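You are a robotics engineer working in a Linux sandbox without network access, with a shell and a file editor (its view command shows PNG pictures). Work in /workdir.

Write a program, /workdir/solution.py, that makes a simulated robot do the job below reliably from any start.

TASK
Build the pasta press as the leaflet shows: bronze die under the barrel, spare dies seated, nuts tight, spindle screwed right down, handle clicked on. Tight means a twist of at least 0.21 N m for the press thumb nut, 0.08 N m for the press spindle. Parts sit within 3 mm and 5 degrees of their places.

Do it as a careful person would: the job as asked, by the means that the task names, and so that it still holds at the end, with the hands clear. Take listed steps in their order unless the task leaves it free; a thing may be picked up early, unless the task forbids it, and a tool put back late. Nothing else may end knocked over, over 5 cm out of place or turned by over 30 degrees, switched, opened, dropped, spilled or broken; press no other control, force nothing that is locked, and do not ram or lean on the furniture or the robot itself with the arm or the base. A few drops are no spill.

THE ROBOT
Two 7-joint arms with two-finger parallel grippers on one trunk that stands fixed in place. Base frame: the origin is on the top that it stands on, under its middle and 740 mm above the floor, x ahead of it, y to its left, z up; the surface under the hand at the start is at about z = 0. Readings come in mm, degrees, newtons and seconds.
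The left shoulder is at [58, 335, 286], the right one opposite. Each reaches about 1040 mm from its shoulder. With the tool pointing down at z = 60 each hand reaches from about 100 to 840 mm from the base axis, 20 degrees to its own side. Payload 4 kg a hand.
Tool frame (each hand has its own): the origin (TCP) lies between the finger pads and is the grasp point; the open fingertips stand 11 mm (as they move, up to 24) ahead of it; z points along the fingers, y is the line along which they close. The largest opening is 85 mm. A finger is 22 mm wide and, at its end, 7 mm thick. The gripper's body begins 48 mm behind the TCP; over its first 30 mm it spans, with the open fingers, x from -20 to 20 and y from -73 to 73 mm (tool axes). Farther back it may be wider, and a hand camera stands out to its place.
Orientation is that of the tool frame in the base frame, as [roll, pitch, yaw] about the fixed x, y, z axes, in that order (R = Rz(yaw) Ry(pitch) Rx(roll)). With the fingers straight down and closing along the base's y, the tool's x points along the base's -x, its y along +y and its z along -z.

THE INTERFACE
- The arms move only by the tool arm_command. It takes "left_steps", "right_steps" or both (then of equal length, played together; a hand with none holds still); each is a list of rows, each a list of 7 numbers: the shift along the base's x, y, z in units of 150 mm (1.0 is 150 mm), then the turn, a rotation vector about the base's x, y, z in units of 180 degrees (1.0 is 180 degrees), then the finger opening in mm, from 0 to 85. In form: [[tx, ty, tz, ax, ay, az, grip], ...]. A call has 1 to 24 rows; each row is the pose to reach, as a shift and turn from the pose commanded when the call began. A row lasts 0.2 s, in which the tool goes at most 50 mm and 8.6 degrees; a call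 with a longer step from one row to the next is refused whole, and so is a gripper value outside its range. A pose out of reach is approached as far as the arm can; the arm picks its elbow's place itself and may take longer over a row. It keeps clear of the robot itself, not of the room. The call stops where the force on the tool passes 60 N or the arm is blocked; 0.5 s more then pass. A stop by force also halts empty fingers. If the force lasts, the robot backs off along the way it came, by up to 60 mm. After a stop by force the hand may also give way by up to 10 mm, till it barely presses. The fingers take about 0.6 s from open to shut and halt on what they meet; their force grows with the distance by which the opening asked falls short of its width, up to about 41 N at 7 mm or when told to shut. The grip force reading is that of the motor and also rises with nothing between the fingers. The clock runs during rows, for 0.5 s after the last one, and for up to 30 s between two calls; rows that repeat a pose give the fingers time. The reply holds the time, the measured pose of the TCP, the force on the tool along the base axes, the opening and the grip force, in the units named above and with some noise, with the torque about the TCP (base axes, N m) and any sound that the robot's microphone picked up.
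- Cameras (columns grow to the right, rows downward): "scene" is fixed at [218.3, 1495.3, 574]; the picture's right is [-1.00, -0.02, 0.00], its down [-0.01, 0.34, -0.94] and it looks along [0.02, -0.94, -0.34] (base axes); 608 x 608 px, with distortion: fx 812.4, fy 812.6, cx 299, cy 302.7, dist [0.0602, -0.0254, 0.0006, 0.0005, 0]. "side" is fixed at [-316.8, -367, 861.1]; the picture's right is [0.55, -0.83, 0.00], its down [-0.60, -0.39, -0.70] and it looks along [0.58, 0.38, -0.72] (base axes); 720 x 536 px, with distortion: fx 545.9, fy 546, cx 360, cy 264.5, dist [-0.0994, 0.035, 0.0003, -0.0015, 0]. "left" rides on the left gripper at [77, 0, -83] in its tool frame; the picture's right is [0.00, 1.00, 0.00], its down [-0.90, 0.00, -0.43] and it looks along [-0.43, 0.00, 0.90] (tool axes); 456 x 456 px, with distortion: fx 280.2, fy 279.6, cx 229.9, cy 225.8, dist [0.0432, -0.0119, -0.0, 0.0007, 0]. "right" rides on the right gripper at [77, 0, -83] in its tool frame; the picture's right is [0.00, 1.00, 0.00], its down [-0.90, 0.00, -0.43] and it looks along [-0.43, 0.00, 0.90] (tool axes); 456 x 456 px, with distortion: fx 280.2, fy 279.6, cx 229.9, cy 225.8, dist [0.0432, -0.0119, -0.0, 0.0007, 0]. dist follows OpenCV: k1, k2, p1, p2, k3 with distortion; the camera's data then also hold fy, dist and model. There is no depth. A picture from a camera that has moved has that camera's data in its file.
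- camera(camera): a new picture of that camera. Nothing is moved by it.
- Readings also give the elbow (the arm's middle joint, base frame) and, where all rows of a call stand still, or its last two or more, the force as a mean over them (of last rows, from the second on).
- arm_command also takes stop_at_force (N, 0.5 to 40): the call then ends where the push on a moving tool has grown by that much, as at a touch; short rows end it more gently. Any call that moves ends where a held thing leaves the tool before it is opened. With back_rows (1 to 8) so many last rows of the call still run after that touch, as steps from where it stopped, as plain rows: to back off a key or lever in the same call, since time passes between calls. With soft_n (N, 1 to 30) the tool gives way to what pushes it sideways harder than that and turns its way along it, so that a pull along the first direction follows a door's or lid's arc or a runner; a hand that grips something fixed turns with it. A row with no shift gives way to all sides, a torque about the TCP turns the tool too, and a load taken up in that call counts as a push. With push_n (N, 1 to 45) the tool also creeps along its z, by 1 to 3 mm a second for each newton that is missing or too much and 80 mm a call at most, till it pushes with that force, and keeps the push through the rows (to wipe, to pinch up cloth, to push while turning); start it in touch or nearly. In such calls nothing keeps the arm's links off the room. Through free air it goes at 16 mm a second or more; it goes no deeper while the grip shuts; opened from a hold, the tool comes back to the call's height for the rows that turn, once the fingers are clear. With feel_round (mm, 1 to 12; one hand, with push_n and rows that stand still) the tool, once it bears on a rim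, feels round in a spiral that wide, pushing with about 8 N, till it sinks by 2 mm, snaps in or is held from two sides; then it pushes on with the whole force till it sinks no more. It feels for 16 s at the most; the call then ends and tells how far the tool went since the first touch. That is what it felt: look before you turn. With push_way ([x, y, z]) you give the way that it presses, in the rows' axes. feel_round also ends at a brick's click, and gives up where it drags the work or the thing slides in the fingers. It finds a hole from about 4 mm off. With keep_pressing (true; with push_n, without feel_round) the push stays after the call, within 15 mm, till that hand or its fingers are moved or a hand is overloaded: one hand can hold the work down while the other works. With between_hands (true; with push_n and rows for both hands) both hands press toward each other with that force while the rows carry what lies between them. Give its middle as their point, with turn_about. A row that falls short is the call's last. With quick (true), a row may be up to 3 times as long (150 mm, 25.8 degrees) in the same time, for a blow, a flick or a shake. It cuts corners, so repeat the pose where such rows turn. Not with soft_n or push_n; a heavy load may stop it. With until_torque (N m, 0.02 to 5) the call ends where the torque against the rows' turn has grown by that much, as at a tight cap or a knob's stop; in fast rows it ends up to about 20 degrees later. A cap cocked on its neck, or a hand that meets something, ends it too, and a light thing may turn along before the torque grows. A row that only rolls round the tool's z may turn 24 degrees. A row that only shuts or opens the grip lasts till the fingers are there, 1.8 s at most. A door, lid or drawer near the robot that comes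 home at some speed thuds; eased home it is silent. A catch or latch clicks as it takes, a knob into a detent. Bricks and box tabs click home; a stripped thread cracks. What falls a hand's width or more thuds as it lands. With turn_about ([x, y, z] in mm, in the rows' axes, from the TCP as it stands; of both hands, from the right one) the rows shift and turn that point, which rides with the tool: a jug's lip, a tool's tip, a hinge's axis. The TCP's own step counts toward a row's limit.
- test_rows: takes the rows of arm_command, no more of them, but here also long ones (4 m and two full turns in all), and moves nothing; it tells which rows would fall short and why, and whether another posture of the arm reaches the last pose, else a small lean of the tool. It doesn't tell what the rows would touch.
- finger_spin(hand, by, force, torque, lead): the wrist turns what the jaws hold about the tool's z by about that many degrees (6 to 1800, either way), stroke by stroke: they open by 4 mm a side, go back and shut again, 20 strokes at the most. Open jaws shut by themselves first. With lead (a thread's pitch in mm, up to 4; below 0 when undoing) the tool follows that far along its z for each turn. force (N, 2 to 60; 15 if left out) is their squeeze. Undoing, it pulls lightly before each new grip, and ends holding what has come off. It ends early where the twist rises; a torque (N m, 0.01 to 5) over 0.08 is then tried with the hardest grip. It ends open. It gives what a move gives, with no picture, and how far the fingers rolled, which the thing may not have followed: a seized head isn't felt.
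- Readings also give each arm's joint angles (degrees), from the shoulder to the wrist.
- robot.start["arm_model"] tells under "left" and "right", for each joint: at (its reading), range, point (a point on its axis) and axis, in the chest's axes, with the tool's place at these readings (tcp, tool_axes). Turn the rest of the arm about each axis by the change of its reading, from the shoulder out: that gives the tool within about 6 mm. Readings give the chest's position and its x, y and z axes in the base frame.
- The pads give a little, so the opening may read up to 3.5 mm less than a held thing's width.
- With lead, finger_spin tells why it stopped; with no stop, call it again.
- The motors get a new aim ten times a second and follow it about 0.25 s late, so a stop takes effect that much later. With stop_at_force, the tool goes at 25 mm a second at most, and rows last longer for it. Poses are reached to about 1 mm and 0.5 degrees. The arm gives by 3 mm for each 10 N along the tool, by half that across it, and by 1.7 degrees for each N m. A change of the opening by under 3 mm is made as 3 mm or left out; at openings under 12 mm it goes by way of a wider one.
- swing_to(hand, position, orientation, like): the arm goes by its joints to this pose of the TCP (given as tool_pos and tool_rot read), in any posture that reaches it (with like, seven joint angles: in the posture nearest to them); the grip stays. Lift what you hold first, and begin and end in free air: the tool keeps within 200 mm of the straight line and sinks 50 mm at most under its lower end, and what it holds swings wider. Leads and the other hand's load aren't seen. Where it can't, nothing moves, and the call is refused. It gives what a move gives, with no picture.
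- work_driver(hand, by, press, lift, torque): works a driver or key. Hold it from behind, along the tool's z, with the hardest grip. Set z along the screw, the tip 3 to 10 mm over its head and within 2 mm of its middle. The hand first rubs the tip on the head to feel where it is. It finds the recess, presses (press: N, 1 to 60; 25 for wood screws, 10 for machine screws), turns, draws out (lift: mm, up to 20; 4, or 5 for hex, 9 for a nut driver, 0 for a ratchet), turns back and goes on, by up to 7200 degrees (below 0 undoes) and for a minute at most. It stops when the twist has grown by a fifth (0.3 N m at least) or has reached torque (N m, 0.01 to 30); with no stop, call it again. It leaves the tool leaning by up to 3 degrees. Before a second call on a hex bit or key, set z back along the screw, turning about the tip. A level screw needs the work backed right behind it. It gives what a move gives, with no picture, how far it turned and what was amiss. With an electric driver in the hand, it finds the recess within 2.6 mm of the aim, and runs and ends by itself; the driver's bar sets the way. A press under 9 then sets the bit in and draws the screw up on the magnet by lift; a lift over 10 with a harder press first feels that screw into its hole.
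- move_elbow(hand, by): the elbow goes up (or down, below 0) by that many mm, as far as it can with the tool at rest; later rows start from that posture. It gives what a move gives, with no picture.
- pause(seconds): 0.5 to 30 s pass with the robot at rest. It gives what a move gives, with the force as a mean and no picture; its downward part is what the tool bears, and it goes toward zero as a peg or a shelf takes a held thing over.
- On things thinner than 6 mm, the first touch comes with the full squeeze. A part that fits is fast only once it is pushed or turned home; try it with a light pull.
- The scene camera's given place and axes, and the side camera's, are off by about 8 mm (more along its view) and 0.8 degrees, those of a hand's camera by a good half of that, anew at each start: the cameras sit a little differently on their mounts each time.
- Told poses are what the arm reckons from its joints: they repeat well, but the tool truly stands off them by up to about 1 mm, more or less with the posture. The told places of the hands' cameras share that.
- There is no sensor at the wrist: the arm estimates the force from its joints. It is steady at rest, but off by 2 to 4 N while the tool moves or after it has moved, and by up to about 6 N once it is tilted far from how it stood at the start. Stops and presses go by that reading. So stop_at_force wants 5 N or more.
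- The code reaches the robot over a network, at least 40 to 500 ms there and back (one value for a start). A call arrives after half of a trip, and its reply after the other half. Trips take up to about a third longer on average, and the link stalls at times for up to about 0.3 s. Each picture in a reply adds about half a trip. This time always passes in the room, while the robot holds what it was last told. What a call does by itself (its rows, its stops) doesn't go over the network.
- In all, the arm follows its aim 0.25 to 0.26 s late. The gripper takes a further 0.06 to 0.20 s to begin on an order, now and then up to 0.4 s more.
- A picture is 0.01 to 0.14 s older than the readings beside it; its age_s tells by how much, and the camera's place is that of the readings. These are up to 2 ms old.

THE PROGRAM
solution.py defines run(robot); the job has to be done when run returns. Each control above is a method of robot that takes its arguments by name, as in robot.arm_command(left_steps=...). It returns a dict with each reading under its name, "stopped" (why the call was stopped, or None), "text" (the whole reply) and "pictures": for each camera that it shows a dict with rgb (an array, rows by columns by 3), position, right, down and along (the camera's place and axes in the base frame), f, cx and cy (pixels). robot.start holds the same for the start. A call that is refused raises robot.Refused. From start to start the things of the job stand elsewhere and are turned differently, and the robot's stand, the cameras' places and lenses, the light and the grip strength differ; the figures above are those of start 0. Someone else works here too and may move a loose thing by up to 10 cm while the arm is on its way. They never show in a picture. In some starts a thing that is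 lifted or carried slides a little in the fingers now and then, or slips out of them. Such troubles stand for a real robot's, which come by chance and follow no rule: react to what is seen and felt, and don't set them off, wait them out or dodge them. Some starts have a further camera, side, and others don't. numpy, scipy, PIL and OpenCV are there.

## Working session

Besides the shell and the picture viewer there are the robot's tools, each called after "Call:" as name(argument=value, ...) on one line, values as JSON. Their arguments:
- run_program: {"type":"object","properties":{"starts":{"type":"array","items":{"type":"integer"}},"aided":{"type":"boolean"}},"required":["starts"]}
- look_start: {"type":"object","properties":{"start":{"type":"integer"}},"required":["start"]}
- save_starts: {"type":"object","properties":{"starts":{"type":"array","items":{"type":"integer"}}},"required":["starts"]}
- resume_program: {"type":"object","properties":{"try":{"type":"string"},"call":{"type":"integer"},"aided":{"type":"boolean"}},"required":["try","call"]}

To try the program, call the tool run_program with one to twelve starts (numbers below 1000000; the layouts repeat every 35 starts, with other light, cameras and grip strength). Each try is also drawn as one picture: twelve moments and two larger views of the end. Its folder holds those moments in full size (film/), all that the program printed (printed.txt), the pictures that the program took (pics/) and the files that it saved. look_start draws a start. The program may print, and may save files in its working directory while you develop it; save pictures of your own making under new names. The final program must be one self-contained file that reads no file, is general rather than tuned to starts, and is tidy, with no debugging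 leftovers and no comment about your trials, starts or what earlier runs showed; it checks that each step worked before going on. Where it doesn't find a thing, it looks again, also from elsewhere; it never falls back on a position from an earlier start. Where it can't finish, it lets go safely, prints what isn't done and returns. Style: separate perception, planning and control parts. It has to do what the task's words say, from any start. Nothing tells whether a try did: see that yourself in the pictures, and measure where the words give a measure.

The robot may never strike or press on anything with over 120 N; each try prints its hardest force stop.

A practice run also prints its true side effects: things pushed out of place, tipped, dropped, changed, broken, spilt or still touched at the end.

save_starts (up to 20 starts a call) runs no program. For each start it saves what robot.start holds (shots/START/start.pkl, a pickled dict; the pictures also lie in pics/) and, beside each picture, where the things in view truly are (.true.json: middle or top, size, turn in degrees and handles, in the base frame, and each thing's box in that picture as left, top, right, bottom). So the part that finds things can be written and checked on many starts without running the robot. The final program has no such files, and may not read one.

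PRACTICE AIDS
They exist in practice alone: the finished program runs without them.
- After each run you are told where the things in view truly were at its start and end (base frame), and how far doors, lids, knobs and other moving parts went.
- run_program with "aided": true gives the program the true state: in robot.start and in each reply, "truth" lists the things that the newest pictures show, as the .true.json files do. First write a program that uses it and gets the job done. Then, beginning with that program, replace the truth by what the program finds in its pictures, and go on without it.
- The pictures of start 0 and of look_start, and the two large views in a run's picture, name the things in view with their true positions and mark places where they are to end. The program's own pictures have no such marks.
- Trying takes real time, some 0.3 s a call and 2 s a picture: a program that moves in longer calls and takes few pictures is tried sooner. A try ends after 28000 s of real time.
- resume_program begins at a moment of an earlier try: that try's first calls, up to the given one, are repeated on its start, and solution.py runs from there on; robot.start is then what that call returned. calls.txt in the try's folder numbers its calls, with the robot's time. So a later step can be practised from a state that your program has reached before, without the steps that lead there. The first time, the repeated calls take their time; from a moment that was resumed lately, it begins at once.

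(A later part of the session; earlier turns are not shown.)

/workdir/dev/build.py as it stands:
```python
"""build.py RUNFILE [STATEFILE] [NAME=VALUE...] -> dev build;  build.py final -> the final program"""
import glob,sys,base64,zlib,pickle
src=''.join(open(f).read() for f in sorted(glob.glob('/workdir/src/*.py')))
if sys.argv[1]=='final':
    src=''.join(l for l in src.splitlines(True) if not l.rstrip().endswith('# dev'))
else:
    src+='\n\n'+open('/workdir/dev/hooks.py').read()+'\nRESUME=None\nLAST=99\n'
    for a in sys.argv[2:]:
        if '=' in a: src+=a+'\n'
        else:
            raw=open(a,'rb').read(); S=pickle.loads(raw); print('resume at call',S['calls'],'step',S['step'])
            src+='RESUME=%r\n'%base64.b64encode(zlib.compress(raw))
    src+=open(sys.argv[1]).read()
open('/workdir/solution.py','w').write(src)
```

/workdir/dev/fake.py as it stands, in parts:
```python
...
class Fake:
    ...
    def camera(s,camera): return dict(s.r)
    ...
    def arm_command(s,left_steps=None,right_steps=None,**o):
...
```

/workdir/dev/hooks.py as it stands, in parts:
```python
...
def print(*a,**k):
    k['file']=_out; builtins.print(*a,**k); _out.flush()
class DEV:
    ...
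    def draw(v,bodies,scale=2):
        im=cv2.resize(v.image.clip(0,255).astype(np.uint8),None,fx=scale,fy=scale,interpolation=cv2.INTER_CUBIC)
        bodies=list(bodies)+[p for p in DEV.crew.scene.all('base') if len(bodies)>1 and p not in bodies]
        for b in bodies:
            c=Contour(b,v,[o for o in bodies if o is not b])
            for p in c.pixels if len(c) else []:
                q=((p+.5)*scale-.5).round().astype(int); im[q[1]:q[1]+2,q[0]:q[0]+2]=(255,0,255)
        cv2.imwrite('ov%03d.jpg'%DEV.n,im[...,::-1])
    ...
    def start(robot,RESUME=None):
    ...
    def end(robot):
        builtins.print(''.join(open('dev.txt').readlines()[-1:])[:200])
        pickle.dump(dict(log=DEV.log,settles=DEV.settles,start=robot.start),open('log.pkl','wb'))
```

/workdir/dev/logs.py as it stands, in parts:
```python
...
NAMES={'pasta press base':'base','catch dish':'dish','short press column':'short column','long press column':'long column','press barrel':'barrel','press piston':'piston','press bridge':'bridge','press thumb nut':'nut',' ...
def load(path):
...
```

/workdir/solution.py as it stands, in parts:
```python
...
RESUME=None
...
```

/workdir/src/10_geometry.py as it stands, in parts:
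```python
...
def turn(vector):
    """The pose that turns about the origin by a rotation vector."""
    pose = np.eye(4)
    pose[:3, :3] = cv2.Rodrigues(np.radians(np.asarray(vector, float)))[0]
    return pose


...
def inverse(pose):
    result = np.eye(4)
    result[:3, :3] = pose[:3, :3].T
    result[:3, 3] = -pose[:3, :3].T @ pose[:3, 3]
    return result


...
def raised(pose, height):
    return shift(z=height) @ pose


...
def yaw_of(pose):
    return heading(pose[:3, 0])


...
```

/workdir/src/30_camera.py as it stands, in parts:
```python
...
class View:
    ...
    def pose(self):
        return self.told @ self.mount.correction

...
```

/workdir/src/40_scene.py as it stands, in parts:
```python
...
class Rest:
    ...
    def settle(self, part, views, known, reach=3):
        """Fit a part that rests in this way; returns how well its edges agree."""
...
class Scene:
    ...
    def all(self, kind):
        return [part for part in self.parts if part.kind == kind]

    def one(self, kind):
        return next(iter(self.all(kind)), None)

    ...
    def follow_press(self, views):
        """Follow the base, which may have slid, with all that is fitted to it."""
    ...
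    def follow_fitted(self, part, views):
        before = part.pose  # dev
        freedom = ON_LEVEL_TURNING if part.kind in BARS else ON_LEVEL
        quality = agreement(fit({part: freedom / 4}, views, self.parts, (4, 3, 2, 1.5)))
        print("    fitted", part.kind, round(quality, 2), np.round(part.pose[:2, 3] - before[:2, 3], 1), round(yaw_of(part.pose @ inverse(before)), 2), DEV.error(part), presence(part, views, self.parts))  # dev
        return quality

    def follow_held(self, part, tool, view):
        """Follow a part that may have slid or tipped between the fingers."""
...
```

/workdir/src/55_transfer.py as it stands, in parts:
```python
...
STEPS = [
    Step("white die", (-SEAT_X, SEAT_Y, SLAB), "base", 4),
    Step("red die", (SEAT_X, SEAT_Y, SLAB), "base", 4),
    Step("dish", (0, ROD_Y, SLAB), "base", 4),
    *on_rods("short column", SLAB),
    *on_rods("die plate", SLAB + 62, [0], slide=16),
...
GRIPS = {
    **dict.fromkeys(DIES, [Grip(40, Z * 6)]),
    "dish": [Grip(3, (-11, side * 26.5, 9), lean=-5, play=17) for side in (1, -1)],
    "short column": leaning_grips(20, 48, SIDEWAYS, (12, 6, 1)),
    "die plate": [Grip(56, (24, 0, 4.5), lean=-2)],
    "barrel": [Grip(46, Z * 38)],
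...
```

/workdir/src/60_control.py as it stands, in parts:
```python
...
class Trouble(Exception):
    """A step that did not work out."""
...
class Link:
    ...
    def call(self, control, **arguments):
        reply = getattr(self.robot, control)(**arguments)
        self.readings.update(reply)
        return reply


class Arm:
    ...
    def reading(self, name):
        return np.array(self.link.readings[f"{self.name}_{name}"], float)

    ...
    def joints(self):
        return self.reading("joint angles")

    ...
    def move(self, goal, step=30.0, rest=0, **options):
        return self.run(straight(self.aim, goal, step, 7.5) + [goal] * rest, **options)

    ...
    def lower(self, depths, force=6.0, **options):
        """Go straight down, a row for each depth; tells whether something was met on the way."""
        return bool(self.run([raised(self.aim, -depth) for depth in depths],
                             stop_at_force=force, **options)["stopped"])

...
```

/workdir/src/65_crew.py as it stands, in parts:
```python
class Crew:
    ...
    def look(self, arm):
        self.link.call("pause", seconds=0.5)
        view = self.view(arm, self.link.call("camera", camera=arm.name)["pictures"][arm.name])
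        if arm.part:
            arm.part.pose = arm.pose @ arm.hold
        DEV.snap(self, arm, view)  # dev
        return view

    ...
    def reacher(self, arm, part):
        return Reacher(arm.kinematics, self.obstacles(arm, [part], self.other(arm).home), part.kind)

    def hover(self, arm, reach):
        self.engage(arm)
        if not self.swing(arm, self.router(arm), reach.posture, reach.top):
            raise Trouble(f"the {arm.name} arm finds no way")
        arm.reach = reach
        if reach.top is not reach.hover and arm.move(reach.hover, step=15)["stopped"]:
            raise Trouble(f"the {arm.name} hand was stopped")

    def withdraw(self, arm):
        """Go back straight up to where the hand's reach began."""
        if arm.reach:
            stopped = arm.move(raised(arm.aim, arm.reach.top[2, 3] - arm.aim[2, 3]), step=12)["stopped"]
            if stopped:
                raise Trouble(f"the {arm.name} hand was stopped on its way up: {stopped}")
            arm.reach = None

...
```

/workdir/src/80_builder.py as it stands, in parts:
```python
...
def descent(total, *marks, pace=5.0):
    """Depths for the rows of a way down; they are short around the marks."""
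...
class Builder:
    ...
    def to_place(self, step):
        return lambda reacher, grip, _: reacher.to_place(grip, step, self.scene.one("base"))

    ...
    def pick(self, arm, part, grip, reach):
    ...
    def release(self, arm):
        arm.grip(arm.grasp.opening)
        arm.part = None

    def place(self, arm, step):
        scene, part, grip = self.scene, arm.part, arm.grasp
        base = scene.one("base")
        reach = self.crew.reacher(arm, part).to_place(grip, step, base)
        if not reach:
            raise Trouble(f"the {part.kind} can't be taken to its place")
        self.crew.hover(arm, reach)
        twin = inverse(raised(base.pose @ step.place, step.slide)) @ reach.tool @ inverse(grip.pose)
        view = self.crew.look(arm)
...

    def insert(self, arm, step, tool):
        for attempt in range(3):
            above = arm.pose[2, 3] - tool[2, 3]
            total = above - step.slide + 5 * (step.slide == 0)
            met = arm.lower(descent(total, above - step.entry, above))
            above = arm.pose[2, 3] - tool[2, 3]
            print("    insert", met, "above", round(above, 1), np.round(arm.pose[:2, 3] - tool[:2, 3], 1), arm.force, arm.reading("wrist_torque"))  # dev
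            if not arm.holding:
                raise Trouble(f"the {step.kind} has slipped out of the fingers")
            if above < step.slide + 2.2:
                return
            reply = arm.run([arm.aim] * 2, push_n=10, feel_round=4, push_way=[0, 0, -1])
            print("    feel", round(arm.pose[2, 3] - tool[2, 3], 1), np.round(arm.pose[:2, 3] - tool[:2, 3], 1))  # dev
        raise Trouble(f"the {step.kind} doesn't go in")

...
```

```bash
cd /workdir && cut -c1-190 runs/014_start0/dev.txt | tail -75; python3 - <<'E'
import json
d=json.load(open('/workdir/shots/0/pics/000_side.true.json')) if __import__('os').path.exists('/workdir/shots/0/pics/000_side.true.json') else None
print(str(d)[:3500])
E
```

```text
    TEXT left joints allow a turn about the tool's z of: [50.0, -350.0]
    TEXT left joints allow a turn about the tool's z of: [60.0, -350.0]
    TEXT left joints allow a turn about the tool's z of: [60.0, -350.0]
    TEXT left joints allow a turn about the tool's z of: [60.0, -360.0]
    TEXT left joints allow a turn about the tool's z of: [60.0, -350.0]
    TEXT left joints allow a turn about the tool's z of: [60.0, -350.0]
    TEXT left joints allow a turn about the tool's z of: [60.0, -360.0]
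    TEXT left joints allow a turn about the tool's z of: [60.0, -360.0]
    gap 15.2 [ 0.47 -0.08 -0.34] [0.  0.7 0.5] t 804.7     TEXT left joints allow a turn about the tool's z of: [50.0, -350.0]
lifted 15.2 [1.  2.6 0.4]
    TEXT left joints allow a turn about the tool's z of: [170.0, -180.0]
    press 0.55 [-0.6  0.8] -0.37 err[-1.3  1.9  0. ] yaw-0.1
    held free 0.72 [-1.3 -0.   0.4] [-0.  -0.3  0. ] level 0.68 [-0.6  0.  -0. ] [ 0. -0. -0.] err[ 0.1  0.  -0.6]
    TEXT left joints allow a turn about the tool's z of: [170.0, -180.0]
    TEXT left joints allow a turn about the tool's z of: [170.0, -180.0]
    TEXT left joints allow a turn about the tool's z of: [170.0, -180.0]
    TEXT left joints allow a turn about the tool's z of: [170.0, -180.0]
    TEXT left joints allow a turn about the tool's z of: [160.0, -180.0]
    TEXT left joints allow a turn about the tool's z of: [160.0, -180.0]
    insert True above 34.8 [ 0.2 -0.7] [ 1.8 -2.1  0.8] [ 0.15  0.19 -0.07]
    TEXT left joints allow a turn about the tool's z of: [170.0, -190.0]
    TEXT the left tool went since the first touch: [-0.1, 0.3, -0.3]
    feel -0.4 [ 0.6 -0.5]
    TEXT left joints allow a turn about the tool's z of: [170.0, -190.0]
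    insert True above -0.3 [ 0.3 -0.5] [ 2.2 -2.2  2. ] [-0.01  0.41  0.03]
    TEXT left joints allow a turn about the tool's z of: [170.0, -190.0]
    TEXT left joints allow a turn about the tool's z of: [160.0, -180.0]
    press 0.54 [-0.  -0.7] -0.09 err[-1.3  0.2  0. ] yaw-0.1
    fitted long column 0.51 [-0.2 -0.3] 0.0 err[-0.2  0.2  0. ] 0.8841460943222046
    TEXT left joints allow a turn about the tool's z of: [170.0, -180.0]
STEP bridge 858.8 call 455
  plan left 36.0 cost 0.0 [ -9.  35.  -0. 102.   0.  44.  92.]
    TEXT left joints allow a turn about the tool's z of: [170.0, -180.0]
    TEXT left joints allow a turn about the tool's z of: [140.0, -320.0]
    confirm bridge 0.2 0.6 [-0.7 -1.1  0. ] err[ 0.1  2.4 -0. ] yaw-1.7
bridge: the bridge is not where it was
   recover left [510.6 396.2  95.7] 49.5 t 867.3
    TEXT left joints allow a turn about the tool's z of: [140.0, -320.0]
    TEXT left joints allow a turn about the tool's z of: [140.0, -320.0]
    found [('bridge', array([508., 394.,  11.]), np.float32(0.4), 'err[-1.9  1.2 -0. ] yaw-0.3')] lacks []
STEP bridge 884.5 call 471
  plan left 36.0 cost 0.0 [ -8.  34.   0. 102.   0.  43.  92.]
    TEXT left joints allow a turn about the tool's z of: [300.0, -160.0]
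    TEXT left joints allow a turn about the tool's z of: [140.0, -320.0]
    confirm bridge 0.52 0.65 [ 0.5 -0.6  0. ] err[-1.4  0.6 -0. ] yaw-0.4
    TEXT left joints allow a turn about the tool's z of: [140.0, -320.0]
    TEXT left joints allow a turn about the tool's z of: [140.0, -320.0]
    TEXT left joints allow a turn about the tool's z of: [140.0, -320.0]
    TEXT left joints allow a turn about the tool's z of: [140.0, -330.0]
    TEXT left joints allow a turn about the tool's z of: [140.0, -320.0]
    TEXT left joints allow a turn about the tool's z of: [140.0, -320.0]
    TEXT left joints allow a turn about the tool's z of: [140.0, -320.0]
    TEXT left joints allow a turn about the tool's z of: [140.0, -320.0]
    gap 36.0 [-0.5  -0.32 -0.27] [0.9 1.  5.4] t 909.1     TEXT left joints allow a turn about the tool's z of: [140.0, -320.0]
lifted 36.0 [1.1 0.2 0.8]
    TEXT left joints allow a turn about the tool's z of: [300.0, -150.0]
    press 0.0 [0. 0.] 0.0 err[-1.3  0.2  0. ] yaw-0.1
    held free 0.56 [-1.5  0.4  1.2] [0. 0. 0.] level 0.41 [-0.4  0.4 -0. ] [-0.  -0.  -0.1] err[-0.8  0.2 -0.3] yaw-0.3
    TEXT left joints allow a turn about the tool's z of: [210.0, -150.0]
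    TEXT left joints allow a turn about the tool's z of: [210.0, -150.0]
    TEXT left joints allow a turn about the tool's z of: [210.0, -150.0]
    TEXT left joints allow a turn about the tool's z of: [210.0, -150.0]
    TEXT left joints allow a turn about the tool's z of: [210.0, -150.0]
    insert True above 6.4 [ 0.3 -0.7] [ 0.9  0.5 -1.4] [-0.09  0.03 -0.21]
    STOP 498 arm_command stopped in row 2 (left hand): it sank and bears again, or is held from two sides; the commanded pose is now the measured
    TEXT left joints allow a turn about the tool's z of: [210.0, -140.0]
    TEXT the left tool went since the first touch: [-0.6, -0.7, -4.0]
    feel -0.2 [-0.2 -1.5]
    TEXT left joints allow a turn about the tool's z of: [210.0, -140.0]
    insert True above 0.0 [ 0.1 -1.6] [1.4 0.8 0.2] [-0.13  0.1  -0.16]
    TEXT left joints allow a turn about the tool's z of: [210.0, -140.0]
    TEXT left joints allow a turn about the tool's z of: [300.0, -150.0]
    press 0.5 [0.6 0. ] -0.03 err[-0.8  0.2  0. ] yaw-0.2
    fitted bridge 0.4 [ 0.1 -0.6] -0.53 err[-0.8  0.1  0. ] yaw-0.7 0.6322089433670044
    TEXT left joints allow a turn about the tool's z of: [300.0, -150.0]
{'time_s': 0.0, 'things': [{'name': 'pasta press base', 'centre': [279.0, 235.0, 110.0], 'size': [204.0, 138.0, 220.0], 'yaw': 12.0, 'tilt': 0, 'foot_top_z': [0.0, 220.0], 'box': [229, 167, 328, 313]}, {'name': 'catch dish', 'centre': [452.0, 554.0, 12.0], 'size': [106.0, 56.0, 24.0], 'yaw': -158.0, 'tilt': 0, 'foot_top_z': [0.0, 24.0], 'box': [210, 163, 244, 196]}, {'name': 'white die', 'centre': [172.0, 53.0, 8.0], 'size': [40.0, 40.0, 15.0], 'yaw': 157.0, 'tilt': 0, 'foot_top_z': [0.0, 15.0], 'box': [307, 329, 328, 350]}, {'name': 'red die', 'centre': [276.0, -182.0, 8.0], 'size': [40.0, 40.0, 15.0],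 'yaw': 151.0, 'tilt': 0, 'foot_top_z': [0.0, 15.0], 'box': [441, 347, 462, 368]}, {'name': 'short press column', 'centre': [357.0, -165.0, 31.0], 'size': [20.0, 19.0, 62.0], 'yaw': -69.0, 'tilt': 0, 'foot_top_z': [0.0, 62.0], 'box': [456, 304, 471, 331]}, {'name': 'long press column', 'centre': [435.0, -132.0, 60.0], 'size': [16.0, 15.0, 100.0], 'yaw': -90.0, 'tilt': 0, 'foot_top_z': [10.0, 110.0], 'box': [460, 257, 476, 296]}, {'name': 'short press column', 'centre': [501.0, -102.0, 31.0], 'size': [20.0, 19.0, 62.0], 'yaw': 87.0, 'tilt': 0, 'foot_top_z': [0.0, 62.0], 'box': [461, 248, 473, 275]}, {'name': 'long press column', 'centre': [435.0, -187.0, 60.0], 'size': [16.0, 15.0, 100.0], 'yaw': -90.0, 'tilt': 0, 'foot_top_z': [10.0, 110.0], 'box': [484, 267, 501, 307]}, {'name': 'die plate', 'centre': [336.0, 416.0, 6.0], 'size': [176.0, 56.0, 12.0], 'yaw': -145.0, 'tilt': 0, 'foot_top_z': [0.0, 12.0], 'box': [219, 200, 253, 252]}, {'name': 'bronze die', 'centre': [86.0, -101.0, 8.0], 'size': [40.0, 40.0, 15.0], 'yaw': -117.0, 'tilt': 0, 'foot_top_z': [0.0, 15.0], 'box': [348, 400, 371, 424]}, {'name': 'press barrel', 'centre': [158.0, 520.0, 32.0], 'size': [54.0, 53.0, 64.0], 'yaw': 127.0, 'tilt': 0, 'foot_top_z': [0.0, 64.0]}, {'name': 'press piston', 'centre': [630.0, -215.0, 38.0], 'size': [36.0, 36.0, 75.0], 'yaw': 50.0, 'tilt': 0, 'foot_top_z': [0.0, 75.0], 'box': [526, 230, 545, 262]}, {'name': 'press bridge', 'centre': [510.0, 393.0, 11.0], 'size': [176.0, 36.0, 22.0], 'yaw': -83.0, 'tilt': 0, 'foot_top_z': [0.0, 22.0], 'box': [257, 176, 324, 207]}, {'name': 'press thumb nut', 'centre': [254.0, -12.0, 8.0], 'size': [28.0, 27.0, 15.0], 'yaw': -3.0, 'tilt': 0, 'foot_top_z': [0.0, 15.0], 'box': [363, 318, 376, 333]}, {'name': 'press thumb nut', 'centre': [342.0, -101.0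, 8.0], 'size': [28.0, 27.0, 15.0], 'yaw': -179.0, 'tilt': 0, 'foot_top_z': [0.0, 15.0], 'box': [424, 309, 437, 323]}, {'name': 'press spindle', 'centre': [435.0, -244.0, 52.0], 'size': [28.0, 28.0, 96.0], 'yaw': -90.0, 'tilt': 0, 'foot_top_z': [4.0, 100.0], 'box': [513, 284, 530, 312]}]}
```

```bash
cd /workdir && python3 - <<'E'
import re
p='src/80_builder.py'; s=open(p).read()
old=s[s.index("    def place(self, arm, step):"):s.index("    def insert(self")]
new='''    def approach(self, arm, step):
        """Bring the held part just over its entry; returns its place."""
        scene, part, grip = self.scene, arm.part, arm.grasp
        base = scene.one("base")
        reach = self.crew.reacher(arm, part).to_place(grip, step, base)
        if not reach:
            raise Trouble(f"the {part.kind} can't be taken to its place")
        self.crew.hover(arm, reach)
        twin = inverse(raised(base.pose @ step.place, step.slide)) @ reach.tool @ inverse(grip.pose)
        view = self.crew.look(arm)
        scene.follow_press([view])
        scene.follow_held(part, arm.pose, view)
        arm.hold = inverse(arm.pose) @ part.pose
        place = base.pose @ step.place @ twin
        if step.mate != "base":
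            mate = scene.one(step.mate)
            scene.follow_fitted(mate, [view])
            place[:2, 3] = mate.pose[:2, 3]
        DEV.draw(view, [p for p in scene.parts if p.fitted] + [part])  # dev
        arm.settle(raised(place @ inverse(arm.hold), step.entry + 4))
        self.crew.look(arm)  # dev
        return place

    def place(self, arm, step):
        scene, part = self.scene, arm.part
        place = self.approach(arm, step)
        self.insert(arm, step, place @ inverse(arm.hold))
        self.release(arm)
        part.pose, part.fitted = place, True
        arm.move(raised(arm.aim, 55), step=15)
        view = self.crew.look(arm)
        scene.follow_press([view])
        scene.follow_fitted(part, [view])
        DEV.draw(view, [p for p in scene.parts if p.fitted])  # dev
        self.crew.withdraw(arm)

'''
s=s.replace(old,new); open(p,'w').write(s)
E
cat > dev/run_nut.py <<'E'
def tr(b,arm,names=('nut','base','spindle','handle')):
    v=b.crew.look(arm); DEV.draw(v,[])
    print('      truth',[(DEV.NAMES.get(t['name'],t['name']),t['centre'],t['yaw'],t['tilt'],{k:x for k,x in t.items() if k not in('name','centre','yaw','tilt','size','box','foot_top_z')}) for t in DEV.truth if DEV.NAMES.get(t['name'],t['name']) in names])
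def run(robot):
    b,first=DEV.start(robot,RESUME)
    try:
        step=STEPS[first]
        plan=b.plan(step.kind,GRIPS[step.kind],b.to_place(step)); arm=plan[0]
        b.pick(*plan)
        place=b.approach(arm,step); tool=place@inverse(arm.hold)
        print('calls',DEV.calls)
        met=arm.lower(descent(20,4))
        def st(tag): print(tag,'call',DEV.calls,'t',b.crew.link.readings['time_s'],'off',np.round(arm.pose[:3,3]-tool[:3,3],1),'yaw',round(yaw_of(arm.pose),1),'F',arm.force,'T',arm.reading('wrist_torque'),'gap',arm.gap,'j7',arm.joints[6])
        st('touch'); tr(b,arm)
        for k in range(2):
            r=b.crew.link.call('finger_spin',hand=arm.name,by=360,force=15,lead=2.0,torque=0.06)
            print(r['text']); print({k:v for k,v in r.items() if k not in('text','truth','pictures') and not k.startswith(('left_','right_','chest'))})
            st('spin'); tr(b,arm)
    except Exception: traceback.print_exc(file=__import__('sys').stdout)
    finally: DEV.end(robot)
E
python3 dev/build.py dev/run_nut.py runs/014_start0/state12.pkl
```

```text
resume at call 504 step 12
```

Call:
resume_program(try="014_start0", call=504, aided=true)

```text
start 0: the program ran to its end; ended at 1064 s after 31 calls; force stops 0; side effects: none; picture: runs/015_start0/film.png
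truly, at the start (base frame, mm): pasta press base middle [279.0, 235.0, 110.0], turned 12.0 degrees; catch dish middle [452.0, 554.0, 12.0], turned -158.0 degrees; white die middle [172.0, 53.0, 8.0], turned 157.0 degrees; red die middle [276.0, -182.0, 8.0], turned 151.0 degrees; short press column middle [357.0, -165.0, 31.0], turned -69.0 degrees; long press column middle [435.0, -132.0, 60.0], turned -90.0 degrees; short press column middle [501.0, -102.0, 31.0], turned 87.0 degrees; long press column middle [435.0, -187.0, 60.0], turned -90.0 degrees; die plate middle [336.0, 416.0, 6.0], turned -145.0 degrees; bronze die middle [86.0, -101.0, 8.0], turned -117.0 degrees; press barrel middle [158.0, 520.0, 32.0], turned 127.0 degrees; press piston middle [630.0, -215.0, 38.0], turned 50.0 degrees; press bridge middle [510.0, 393.0, 11.0], turned -83.0 degrees; press thumb nut middle [254.0, -12.0, 8.0], turned -3.0 degrees; press thumb nut middle [342.0, -101.0, 8.0], turned -179.0 degrees; press spindle middle [435.0, -244.0, 52.0], turned -90.0 degrees
truly, at the end (base frame, mm): pasta press base middle [279.0, 236.0, 110.0], turned 12.0 degrees; catch dish middle [273.0, 261.0, 28.0], turned 12.0 degrees; white die middle [241.0, 185.0, 24.0], turned 123.0 degrees; red die middle [335.0, 205.0, 24.0], turned -32.0 degrees; short press column middle [203.0, 245.0, 47.0], turned 47.0 degrees; long press column middle [344.0, 275.0, 140.0], turned 89.0 degrees; short press column middle [344.0, 275.0, 47.0], turned 85.0 degrees; long press column middle [203.0, 246.0, 140.0], turned -47.0 degrees; die plate middle [273.0, 260.0, 84.0], turned -168.0 degrees; bronze die middle [272.0, 261.0, 93.0], turned 179.0 degrees; press barrel middle [273.0, 261.0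, 122.0], turned 49.0 degrees; press piston middle [273.0, 261.0, 138.0], turned 107.0 degrees; press bridge middle [274.0, 260.0, 201.0], turned 12.0 degrees; press thumb nut middle [254.0, -12.0, 8.0], turned -3.0 degrees; press thumb nut middle [203.0, 245.0, 214.0], turned 28.0 degrees; press spindle middle [435.0, -244.0, 52.0], turned -90.0 degrees
      truth [('base', [279.0, 236.0, 110.0], 12.0, 0, {}), ('nut', [254.0, -12.0, 8.0], -3.0, 0, {}), ('nut', [203.0, 245.0, 214.0], 28.0, 0, {}), ('spindle', [435.0, -244.0, 52.0], -90.0, 0, {})]
```

```bash
cd /workdir && cut -c1-400 runs/015_start0/dev.txt | grep -v '^right_\|^left_\|^chest'; ls runs/015_start0
```

```text
  plan left 34.5 cost 0.0 [ 57.  40.   0.  89.   0.  50. 138.]
    confirm nut 0.74 0.88 [1.4 0.8 0. ] err[-0.5  0.9 -0.5]
    gap 28.1 [0.29 0.41 0.24] [1.5 2.2 1.6] t 970.2 lifted 28.1 [2.1 1.1 1. ]
    press 0.53 [-0.7  0. ] 0.38 err[-1.4  0.3  0. ] yaw0.2
    held free 0.78 [-1.7  0.6  0.9] [-0.   0.6  0. ] level 0.66 [-1.1  0.5 -0. ] [ 0.  0. -0.] err[-0.5  0.1 -0.5]
calls 526
touch call 527 t 991.6 off [ 0.6 -0.8  7.3] yaw 12.1 F [1.9 0.  1.5] T [-0.06  0.28 -0.08] gap 28.1 j7 -40.6
      truth [('base', [279.0, 236.0, 110.0], 12.0, 0, {}), ('nut', [254.0, -12.0, 8.0], -3.0, 0, {}), ('nut', [203.0, 245.0, 217.0], 27.0, 0, {}), ('spindle', [435.0, -244.0, 52.0], -90.0, 0, {})]
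    TEXT fingers rolled: 360.0
    TEXT strokes: 3
time_s: 1018.5
fingers rolled: 360.0
strokes: 3
{'stopped': None, 'time_s': 1018.5, 'fingers rolled': 360.0, 'strokes': 3}
spin call 530 t 1018.5 off [-0.3 -1.   5.8] yaw -167.7 F [2.1 0.9 0.7] T [-0.01  0.34 -0.05] gap 41.6 j7 126.4
      truth [('base', [279.0, 236.0, 110.0], 12.0, 0, {}), ('nut', [254.0, -12.0, 8.0], -3.0, 0, {}), ('nut', [203.0, 245.0, 216.0], 27.0, 0, {}), ('spindle', [435.0, -244.0, 52.0], -90.0, 0, {})]
    TEXT fingers rolled: 360.0
    TEXT strokes: 3
time_s: 1062.5
fingers rolled: 360.0
strokes: 3
{'stopped': None, 'time_s': 1062.5, 'fingers rolled': 360.0, 'strokes': 3}
spin call 533 t 1062.5 off [ 0.5 -0.7  4. ] yaw -167.6 F [1.7 1.1 0.2] T [-0.21  0.17 -0.08] gap 41.6 j7 126.4
      truth [('base', [279.0, 236.0, 110.0], 12.0, 0, {}), ('nut', [254.0, -12.0, 8.0], -3.0, 0, {}), ('nut', [203.0, 245.0, 214.0], 28.0, 0, {}), ('spindle', [435.0, -244.0, 52.0], -90.0, 0, {})]
calls.txt
dev.txt
film
film.png
log.pkl
ov074.jpg
ov075.jpg
ov077.jpg
ov078.jpg
ov079.jpg
pics
printed.txt
solution.py
```

```bash
cd /workdir && tail -4 runs/015_start0/calls.txt | cut -c1-200; cat > dev/raw1.py <<'E'
import numpy as np
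def run(robot):
    def tr(h):
        r=robot.camera(camera=h); T=r['truth']; T=T.get('things',T) if isinstance(T,dict) else T
        print([(t['name'],t['centre'],t['yaw']) for t in T if 'nut' in t['name'] or 'base' in t['name']])
    for k in range(3):
        r=robot.finger_spin(hand='left',by=1080,force=15,lead=1.5,torque=0.3)
        print('\n'.join(l for l in r['text'].split('\n') if not l.startswith(('right_','chest'))))
        tr('left')
        if r['stopped']: break
E
cp dev/raw1.py solution.py
```

```text
532 1019.8 s camera
533 1062.5 s finger_spin
534 1063.7 s pause
535 1063.9 s camera
```

Call:
resume_program(try="015_start0", call=535, aided=true)

```text
start 0: the program ran to its end; ended at 1124 s after 4 calls; force stops 0; side effects: press nut1 is still touched; picture: runs/016_start0/film.png
truly, at the start (base frame, mm): pasta press base middle [279.0, 235.0, 110.0], turned 12.0 degrees; catch dish middle [452.0, 554.0, 12.0], turned -158.0 degrees; white die middle [172.0, 53.0, 8.0], turned 157.0 degrees; red die middle [276.0, -182.0, 8.0], turned 151.0 degrees; short press column middle [357.0, -165.0, 31.0], turned -69.0 degrees; long press column middle [435.0, -132.0, 60.0], turned -90.0 degrees; short press column middle [501.0, -102.0, 31.0], turned 87.0 degrees; long press column middle [435.0, -187.0, 60.0], turned -90.0 degrees; die plate middle [336.0, 416.0, 6.0], turned -145.0 degrees; bronze die middle [86.0, -101.0, 8.0], turned -117.0 degrees; press barrel middle [158.0, 520.0, 32.0], turned 127.0 degrees; press piston middle [630.0, -215.0, 38.0], turned 50.0 degrees; press bridge middle [510.0, 393.0, 11.0], turned -83.0 degrees; press thumb nut middle [254.0, -12.0, 8.0], turned -3.0 degrees; press thumb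 nut middle [342.0, -101.0, 8.0], turned -179.0 degrees; press spindle middle [435.0, -244.0, 52.0], turned -90.0 degrees
truly, at the end (base frame, mm): pasta press base middle [279.0, 236.0, 110.0], turned 12.0 degrees; catch dish middle [273.0, 261.0, 28.0], turned 12.0 degrees; white die middle [241.0, 185.0, 24.0], turned 123.0 degrees; red die middle [335.0, 205.0, 24.0], turned -32.0 degrees; short press column middle [203.0, 245.0, 47.0], turned 47.0 degrees; long press column middle [344.0, 275.0, 140.0], turned 89.0 degrees; short press column middle [344.0, 275.0, 47.0], turned 85.0 degrees; long press column middle [203.0, 246.0, 140.0], turned -47.0 degrees; die plate middle [273.0, 260.0, 84.0], turned -168.0 degrees; press barrel middle [273.0, 261.0, 122.0], turned 49.0 degrees; press piston middle [273.0, 262.0, 138.0], turned 107.0 degrees; press bridge middle [274.0, 260.0, 201.0], turned 12.0 degrees; press thumb nut middle [254.0, -12.0, 8.0], turned -3.0 degrees; press thumb nut middle [203.0, 245.0, 212.0], turned -77.0 degrees; press spindle middle [435.0, -244.0, 52.0], turned -90.0 degrees; press handle middle [475.0, 109.0, 15.0], turned -135.0 degrees
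time_s: 1121.1
left_tool_pos: [203.0, 245.2, 228.3]
left_tool_rot: [179.8, 0.1, 102.0]
left_ft_force: [1.4, -0.6, -0.6]
left_mean force: [1.37, -0.52, -0.58]
left_wrist_torque: [-0.09, 0.32, 0.11]
left_finger_gap: 40.3
left_finger_force: 0.2
left_joint angles: [115.2, -35.4, 47.2, 135.5, 26.7, 72.1, 175.4]
left_elbow: [168.9, 544.1, 631.0]
fingers rolled: 810.0
strokes: 6
[('pasta press base', [279.0, 236.0, 110.0], 12.0), ('press thumb nut', [254.0, -12.0, 8.0], -3.0), ('press thumb nut', [203.0, 245.0, 212.0], -77.0)]
time_s: 1123.8
left_tool_pos: [203.0, 245.2, 228.4]
left_tool_rot: [179.9, 0.1, 102.0]
left_ft_force: [1.4, -0.6, -0.4]
left_mean force: [1.43, -0.58, -0.38]
left_wrist_torque: [-0.09, 0.32, 0.12]
left_finger_gap: 26.7
left_finger_force: 41.1
left_joint angles: [115.2, -35.4, 47.2, 135.5, 26.7, 72.1, 175.4]
left_elbow: [168.9, 544.1, 631.0]
fingers rolled: 0.0
strokes: 0
stopped: the wrist has no room to roll
[('pasta press base', [279.0, 236.0, 110.0], 12.0), ('press thumb nut', [254.0, -12.0, 8.0], -3.0), ('press thumb nut', [203.0, 245.0, 212.0], -77.0)]
```

```bash
cd /workdir && cat > dev/raw1.py <<'E'
import numpy as np
def run(robot):
    def tr(h):
        r=robot.camera(camera=h); T=r['truth']; T=T.get('things',T) if isinstance(T,dict) else T
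        print([(t['name'][-4:],t['centre'],t['yaw']) for t in T if 'nut' in t['name'] or 'base' in t['name']])
    def show(r): print(' | '.join(l.replace('left_','') for l in r['text'].split('\n') if not l.startswith(('right_','chest','left_elbow','left_ft'))))
    for k in range(3):
        r=robot.arm_command(left_steps=[[0,0,0,0,0,0,40]]*3+[[0,0,0,0,0,20*i/180,40] for i in range(1,9)]+[[0,0,0,0,0,160/180,40]]); show(r)
        r=robot.finger_spin(hand='left',by=1080,force=15,lead=1.25,torque=0.3); show(r)
        tr('left')
        if r['stopped']: break
E
cp dev/raw1.py solution.py; tail -3 runs/016_start0/calls.txt
```

```text
537 1121.2 s camera
538 1123.8 s finger_spin
539 1124.0 s camera
```

Call:
resume_program(try="016_start0", call=537, aided=true)

```text
start 0: the program ran to its end; ended at 1126 s after 3 calls; force stops 0; side effects: press nut1 is still touched; picture: runs/017_start0/film.png
truly, at the start (base frame, mm): pasta press base middle [279.0, 235.0, 110.0], turned 12.0 degrees; catch dish middle [452.0, 554.0, 12.0], turned -158.0 degrees; white die middle [172.0, 53.0, 8.0], turned 157.0 degrees; red die middle [276.0, -182.0, 8.0], turned 151.0 degrees; short press column middle [357.0, -165.0, 31.0], turned -69.0 degrees; long press column middle [435.0, -132.0, 60.0], turned -90.0 degrees; short press column middle [501.0, -102.0, 31.0], turned 87.0 degrees; long press column middle [435.0, -187.0, 60.0], turned -90.0 degrees; die plate middle [336.0, 416.0, 6.0], turned -145.0 degrees; bronze die middle [86.0, -101.0, 8.0], turned -117.0 degrees; press barrel middle [158.0, 520.0, 32.0], turned 127.0 degrees; press piston middle [630.0, -215.0, 38.0], turned 50.0 degrees; press bridge middle [510.0, 393.0, 11.0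], turned -83.0 degrees; press thumb nut middle [254.0, -12.0, 8.0], turned -3.0 degrees; press thumb nut middle [342.0, -101.0, 8.0], turned -179.0 degrees; press spindle middle [435.0, -244.0, 52.0], turned -90.0 degrees
truly, at the end (base frame, mm): pasta press base middle [279.0, 236.0, 110.0], turned 12.0 degrees; catch dish middle [273.0, 261.0, 28.0], turned 12.0 degrees; white die middle [241.0, 185.0, 24.0], turned 123.0 degrees; red die middle [335.0, 205.0, 24.0], turned -32.0 degrees; short press column middle [203.0, 245.0, 47.0], turned 47.0 degrees; long press column middle [344.0, 275.0, 140.0], turned 89.0 degrees; short press column middle [344.0, 275.0, 47.0], turned 85.0 degrees; long press column middle [203.0, 246.0, 140.0], turned -47.0 degrees; die plate middle [273.0, 260.0, 84.0], turned -168.0 degrees; press barrel middle [273.0, 261.0, 122.0], turned 49.0 degrees; press piston middle [273.0, 262.0, 138.0], turned 107.0 degrees; press bridge middle [274.0, 260.0, 201.0], turned 12.0 degrees; press thumb nut middle [254.0, -12.0, 8.0], turned -3.0 degrees; press thumb nut middle [203.0, 245.0, 212.0], turned -77.0 degrees; press spindle middle [435.0, -244.0, 52.0], turned -90.0 degrees; press handle middle [475.0, 109.0, 15.0], turned -135.0 degrees
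time_s: 1122.9 | tool_pos: [203.6, 245.4, 228.1] | tool_rot: [179.8, 0.0, 118.1] | wrist_torque: [0.0, 0.15, 0.14] | finger_gap: 40.3 | finger_force: 0.1 | joint angles: [107.6, -30.9, 46.2, 135.4, 23.7, 68.9, 167.0] | left hand out of reach, approached as far as the arm can: row 4 (row 4: the arm would meet the robot's body; short by 0.0 mm and 4.0 degrees) | left joints allow a turn about the tool's z of: [30.0, 0.0]
time_s: 1125.3 | tool_pos: [203.1, 245.2, 228.2] | tool_rot: [179.9, 0.0, 118.0] | mean force: [0.31, -0.47, 1.49] | wrist_torque: [-0.02, 0.21, 0.11] | finger_gap: 27.7 | finger_force: 40.4 | joint angles: [107.7, -31.0, 46.1, 135.5, 23.6, 68.9, 167.0] | fingers rolled: 0.0 | strokes: 0 | stopped: the wrist has no room to roll
[('base', [279.0, 236.0, 110.0], 12.0), (' nut', [254.0, -12.0, 8.0], -3.0), (' nut', [203.0, 245.0, 212.0], -77.0)]
```

```bash
cd /workdir && cat > dev/raw1.py <<'E'
import numpy as np
def run(robot):
    def tr(h):
        r=robot.camera(camera=h); T=r['truth']; T=T.get('things',T) if isinstance(T,dict) else T
        print([(t['name'][-4:],t['centre'],t['yaw']) for t in T if 'nut' in t['name'] and t['centre'][2]>100 or 'base' in t['name']])
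    def show(r): print(' | '.join(l.replace('left_','') for l in r['text'].split('\n') if not l.startswith(('right_','chest','left_elbow','left_ft','left_joint ang','left_finger_force'))))
    def back(a):
        n=int(np.ceil(abs(a)/23)); return robot.arm_command(left_steps=[[0,0,0,0,0,a*i/n/180,40] for i in range(1,n+1)])
    r=back(178); show(r)
    for k in range(14):
        r=robot.finger_spin(hand='left',by=150,force=15,lead=1.25,torque=0.3)
        if k<2 or k>7: show(r)
        if r['stopped']: show(r); tr('left'); break
        r=back(r['fingers rolled'])
        if k<2: show(r)
        if k%3==0: tr('left')
E
cp dev/raw1.py solution.py
```

```text
(no output)
```

Call:
resume_program(try="015_start0", call=535, aided=true)

```text
start 0: the program ran to its end; ended at 1179 s after 24 calls; force stops 0; side effects: none; picture: runs/018_start0/film.png
truly, at the start (base frame, mm): pasta press base middle [279.0, 235.0, 110.0], turned 12.0 degrees; catch dish middle [452.0, 554.0, 12.0], turned -158.0 degrees; white die middle [172.0, 53.0, 8.0], turned 157.0 degrees; red die middle [276.0, -182.0, 8.0], turned 151.0 degrees; short press column middle [357.0, -165.0, 31.0], turned -69.0 degrees; long press column middle [435.0, -132.0, 60.0], turned -90.0 degrees; short press column middle [501.0, -102.0, 31.0], turned 87.0 degrees; long press column middle [435.0, -187.0, 60.0], turned -90.0 degrees; die plate middle [336.0, 416.0, 6.0], turned -145.0 degrees; bronze die middle [86.0, -101.0, 8.0], turned -117.0 degrees; press barrel middle [158.0, 520.0, 32.0], turned 127.0 degrees; press piston middle [630.0, -215.0, 38.0], turned 50.0 degrees; press bridge middle [510.0, 393.0, 11.0], turned -83.0 degrees; press thumb nut middle [254.0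, -12.0, 8.0], turned -3.0 degrees; press thumb nut middle [342.0, -101.0, 8.0], turned -179.0 degrees; press spindle middle [435.0, -244.0, 52.0], turned -90.0 degrees
truly, at the end (base frame, mm): pasta press base middle [279.0, 236.0, 110.0], turned 12.0 degrees; catch dish middle [273.0, 261.0, 28.0], turned 12.0 degrees; white die middle [241.0, 185.0, 24.0], turned 123.0 degrees; red die middle [335.0, 205.0, 24.0], turned -32.0 degrees; short press column middle [203.0, 245.0, 47.0], turned 47.0 degrees; long press column middle [344.0, 275.0, 140.0], turned 88.0 degrees; short press column middle [344.0, 275.0, 47.0], turned 85.0 degrees; long press column middle [203.0, 246.0, 140.0], turned -47.0 degrees; die plate middle [273.0, 260.0, 84.0], turned -168.0 degrees; press barrel middle [273.0, 261.0, 122.0], turned 49.0 degrees; press piston middle [273.0, 261.0, 137.0], turned 107.0 degrees; press bridge middle [274.0, 260.0, 201.0], turned 12.0 degrees; press thumb nut middle [254.0, -12.0, 8.0], turned -3.0 degrees; press thumb nut middle [203.0, 245.0, 209.0], turned -4.0 degrees; press spindle middle [435.0, -244.0, 52.0], turned -90.0 degrees; press handle middle [475.0, 109.0, 15.0], turned -135.0 degrees
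time_s: 1058.7 | tool_pos: [203.2, 245.4, 232.4] | tool_rot: [180.0, 0.5, 10.3] | wrist_torque: [0.06, 0.35, -0.04] | finger_gap: 40.9 | left joints allow a turn about the tool's z of: [210.0, -180.0]
time_s: 1067.5 | tool_pos: [202.7, 245.7, 231.7] | tool_rot: [179.8, -0.4, -140.0] | mean force: [1.12, 0.18, 1.09] | wrist_torque: [0.01, 0.23, 0.13] | finger_gap: 41.2 | fingers rolled: 150.0 | strokes: 2
time_s: 1070.2 | tool_pos: [203.0, 245.6, 231.7] | tool_rot: [179.8, -0.6, 10.5] | wrist_torque: [-0.09, 0.2, 0.0] | finger_gap: 41.2 | left joints allow a turn about the tool's z of: [210.0, -160.0]
[('base', [279.0, 236.0, 110.0], 12.0), (' nut', [203.0, 245.0, 214.0], -132.0)]
time_s: 1079.2 | tool_pos: [202.4, 245.1, 231.2] | tool_rot: [-179.6, 0.3, -139.7] | mean force: [1.54, 1.92, 0.13] | wrist_torque: [-0.14, 0.19, -0.01] | finger_gap: 40.3 | fingers rolled: 150.0 | strokes: 2
time_s: 1081.8 | tool_pos: [202.7, 245.2, 231.5] | tool_rot: [-179.4, 0.3, 10.3] | wrist_torque: [-0.22, 0.09, -0.04] | finger_gap: 40.3 | left joints allow a turn about the tool's z of: [210.0, -160.0]
[('base', [279.0, 236.0, 110.0], 12.0), (' nut', [203.0, 245.0, 212.0], 140.0)]
[('base', [279.0, 236.0, 110.0], 12.0), (' nut', [203.0, 245.0, 211.0], 49.0)]
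time_s: 1160.0 | tool_pos: [201.9, 244.5, 227.8] | tool_rot: [-179.6, 0.0, -140.0] | mean force: [1.49, 1.2, 1.12] | wrist_torque: [-0.02, 0.2, 0.05] | finger_gap: 40.9 | fingers rolled: 150.0 | strokes: 2
time_s: 1179.0 | tool_pos: [202.9, 245.2, 226.8] | tool_rot: [-179.8, 0.4, -49.4] | mean force: [0.79, 1.15, 0.68] | wrist_torque: [-0.32, 0.11, -0.18] | finger_gap: 41.2 | fingers rolled: 99.0 | strokes: 3 | stopped: the twist at the wrist rose to the torque asked for
time_s: 1179.0 | tool_pos: [202.9, 245.2, 226.8] | tool_rot: [-179.8, 0.4, -49.4] | mean force: [0.79, 1.15, 0.68] | wrist_torque: [-0.32, 0.11, -0.18] | finger_gap: 41.2 | fingers rolled: 99.0 | strokes: 3 | stopped: the twist at the wrist rose to the torque asked for
[('base', [279.0, 236.0, 110.0], 12.0), (' nut', [203.0, 245.0, 209.0], -4.0)]
```

```bash
cd /workdir && tail -1 runs/018_start0/calls.txt; cat > dev/run_nut.py <<'E'
def tr(b,arm,names=('base','spindle')):
    v=b.crew.look(arm); DEV.draw(v,[])
    print('      truth',[(DEV.NAMES.get(t['name'],t['name']),t['centre'],t['yaw'],t['tilt']) for t in DEV.truth if DEV.NAMES.get(t['name'],t['name']) in names])
def run(robot):
    b,first=DEV.start(robot,RESUME); DEV.calls=559; DEV.n=100
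    try:
        arm=b.crew.left; sc=b.scene
        nut=min(sc.all('nut'),key=lambda p:p.pose[1,3]); nut.pose=sc.one('base').pose@STEPS[12].place; nut.fitted=True
        def roll(a): arm.run([arm.aim@turn(Z*a)]*3); print('   roll',a,round(yaw_of(arm.pose),1),arm.reading('wrist_torque')[2],arm.gap)
        roll(0); arm.grip(0); roll(0)
        for i in range(4): roll(1)
        tr(b,arm,('base','nut'))
        for i in range(7): roll(-2)
        tr(b,arm,('base','nut'))
        arm.grip(42); arm.move(raised(arm.aim,70))
        step=STEPS[14]
        plan=b.plan(step.kind,GRIPS[step.kind],b.to_place(step)); arm=plan[0]
        b.pick(*plan)
        place=b.approach(arm,step); tool=place@inverse(arm.hold)
        print('calls',DEV.calls)
        met=arm.lower(descent(30,4,14))
        def st(tag): print(tag,'call',DEV.calls,'t',b.crew.link.readings['time_s'],'off',np.round(arm.pose[:3,3]-tool[:3,3],1),'yaw',round(yaw_of(arm.pose),1),'F',arm.force,'T',arm.reading('wrist_torque'),'gap',arm.gap,'j',arm.joints)
        st('touch'); tr(b,arm); y0=arm.pose
        for k in range(4):
            r=b.crew.link.call('finger_spin',hand=arm.name,by=150,force=15,lead=2.0,torque=0.06)
            arm.aim=arm.pose; arm.opening=42
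            st('spin'); arm.move(arm.aim@turn(Z*-75)); arm.move(arm.aim@turn(Z*-75)); tr(b,arm)
    except Exception: traceback.print_exc(file=__import__('sys').stdout)
    finally: DEV.end(robot)
E
python3 dev/build.py dev/run_nut.py runs/014_start0/state12.pkl
```

```text
559 1179.2 s camera
resume at call 504 step 12
```

Call:
resume_program(try="018_start0", call=559, aided=true)

```text
start 0: the program ran to its end; ended at 1316 s after 68 calls; force stops 0; side effects: none; picture: runs/019_start0/film.png
truly, at the start (base frame, mm): pasta press base middle [279.0, 235.0, 110.0], turned 12.0 degrees; catch dish middle [452.0, 554.0, 12.0], turned -158.0 degrees; white die middle [172.0, 53.0, 8.0], turned 157.0 degrees; red die middle [276.0, -182.0, 8.0], turned 151.0 degrees; short press column middle [357.0, -165.0, 31.0], turned -69.0 degrees; long press column middle [435.0, -132.0, 60.0], turned -90.0 degrees; short press column middle [501.0, -102.0, 31.0], turned 87.0 degrees; long press column middle [435.0, -187.0, 60.0], turned -90.0 degrees; die plate middle [336.0, 416.0, 6.0], turned -145.0 degrees; bronze die middle [86.0, -101.0, 8.0], turned -117.0 degrees; press barrel middle [158.0, 520.0, 32.0], turned 127.0 degrees; press piston middle [630.0, -215.0, 38.0], turned 50.0 degrees; press bridge middle [510.0, 393.0, 11.0], turned -83.0 degrees; press thumb nut middle [254.0, -12.0, 8.0], turned -3.0 degrees; press thumb nut middle [342.0, -101.0, 8.0], turned -179.0 degrees; press spindle middle [435.0, -244.0, 52.0], turned -90.0 degrees
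truly, at the end (base frame, mm): pasta press base middle [279.0, 236.0, 110.0], turned 12.0 degrees; catch dish middle [273.0, 261.0, 28.0], turned 12.0 degrees; white die middle [241.0, 185.0, 24.0], turned 123.0 degrees; red die middle [335.0, 206.0, 24.0], turned -32.0 degrees; short press column middle [203.0, 245.0, 47.0], turned 47.0 degrees; long press column middle [343.0, 275.0, 140.0], turned 89.0 degrees; short press column middle [344.0, 275.0, 47.0], turned 85.0 degrees; long press column middle [203.0, 246.0, 140.0], turned -47.0 degrees; die plate middle [273.0, 260.0, 84.0], turned -168.0 degrees; press barrel middle [273.0, 261.0, 122.0], turned 49.0 degrees; press piston middle [273.0, 262.0, 137.0], turned 107.0 degrees; press bridge middle [274.0, 260.0, 201.0], turned 12.0 degrees; press thumb nut middle [254.0, -12.0, 8.0], turned -3.0 degrees; press thumb nut middle [203.0, 245.0, 209.0], turned -4.0 degrees; press spindle middle [274.0, 260.0, 237.0], turned -154.0 degrees; press handle middle [475.0, 109.0, 15.0], turned -135.0 degrees
      truth [('base', [279.0, 236.0, 110.0], 12.0, 0), ('spindle', [274.0, 260.0, 237.0], -154.0, 0)]
```

```bash
cd /workdir; cut -c1-300 runs/019_start0/dev.txt
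```

```text
   roll 0 -49.4 -0.18 41.2
   roll 0 -49.2 -0.13 27.7
   roll 1 -49.8 0.1 27.7
   roll 1 -51.0 0.16 27.7
   roll 1 -52.0 0.13 27.7
   roll 1 -53.1 0.12 27.7
      truth [('base', [279.0, 236.0, 110.0], 12.0, 0), ('nut', [254.0, -12.0, 8.0], -3.0, 0), ('nut', [203.0, 245.0, 209.0], -6.0, 0)]
   roll -2 -51.7 -0.2 27.7
   roll -2 -49.6 -0.21 27.1
   roll -2 -47.7 -0.1 27.1
   roll -2 -45.4 -0.08 26.7
   roll -2 -44.0 -0.11 26.7
   roll -2 -42.2 -0.16 26.4
   roll -2 -40.1 -0.34 26.4
      truth [('base', [279.0, 236.0, 110.0], 12.0, 0), ('nut', [254.0, -12.0, 8.0], -3.0, 0), ('nut', [203.0, 245.0, 209.0], -4.0, 0)]
  plan left 35.4 cost 0.0 [ 57.  62.   0.  31.   0.  88. 138.]
    confirm spindle 0.49 0.74 [-1.2 -0.7  0. ] err[-2.   0.8  0. ]
    gap 27.7 [-0.08  0.09 -0.46] [-0.2  1.3  2.4] t 1224.8 lifted 27.7 [ 1.6 -0.6 -2.6]
    press 0.62 [-0.7  0.7] -0.05 err[-1.5  0.9  0. ] yaw-0.2
    held free 0.48 [-2.1  0.9  1.5] [-0.  -0.4 -0. ] level 0.41 [-0.4  0.6  0. ] [-0. -0.  0.] err[ 1.  -1.   0.4]
    fitted bridge 0.62 [-0.2 -0.3] -0.47 err[-1.7  0.6  0. ] yaw-1.2 0.6232186555862427
calls 604
touch call 605 t 1247.3 off [ 2.  -1.3 20.4] yaw -17.9 F [ 3.9 -2.6 -2.5] T [ 0.03  0.31 -0.05] gap 27.7 j [ 17.8  -9.8   0.  119.3   0.   70.2   0.2]
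      truth [('base', [279.0, 236.0, 110.0], 12.0, 0), ('spindle', [274.0, 260.0, 243.0], 86.0, 0)]
    TEXT fingers rolled: 150.0
    TEXT strokes: 2
spin call 608 t 1257.3 off [-1.9  0.  19.9] yaw -168.0 F [2.6 1.  1.4] T [-0.05  0.29 -0.17] gap 41.6 j [ 34.3 -11.   13.6 120.2   2.5  70.5 146.1]
      truth [('base', [279.0, 236.0, 110.0], 12.0, 0), ('spindle', [274.0, 260.0, 242.0], -64.0, 0)]
    TEXT fingers rolled: 150.0
    TEXT strokes: 2
spin call 613 t 1275.5 off [ 3.2  0.1 19.4] yaw -168.2 F [1.8 0.9 0. ] T [-0.04  0.4  -0.01] gap 41.9 j [ 28.8  -9.6   9.8 119.3   1.5  70.4 148.5]
      truth [('base', [279.0, 236.0, 110.0], 12.0, 0), ('spindle', [274.0, 260.0, 240.0], 146.0, 0)]
    TEXT fingers rolled: 150.0
    TEXT strokes: 2
spin call 618 t 1292.9 off [-1.4 -1.2 19. ] yaw -168.2 F [2.1 0.2 2.5] T [ 0.01  0.21 -0.13] gap 41.6 j [ 28.8 -10.    8.9 119.8   1.6  70.5 147.5]
      truth [('base', [279.0, 236.0, 110.0], 12.0, 0), ('spindle', [274.0, 260.0, 238.0], -4.0, 0)]
    TEXT fingers rolled: 150.0
    TEXT strokes: 2
spin call 623 t 1309.3 off [ 2.6 -0.4 18.2] yaw -167.8 F [0.9 0.3 1.7] T [0.03 0.07 0.14] gap 41.6 j [ 27.9  -9.3   8.7 119.4   1.5  70.4 148. ]
      truth [('base', [279.0, 236.0, 110.0], 12.0, 0), ('spindle', [274.0, 260.0, 237.0], -154.0, 0)]
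```

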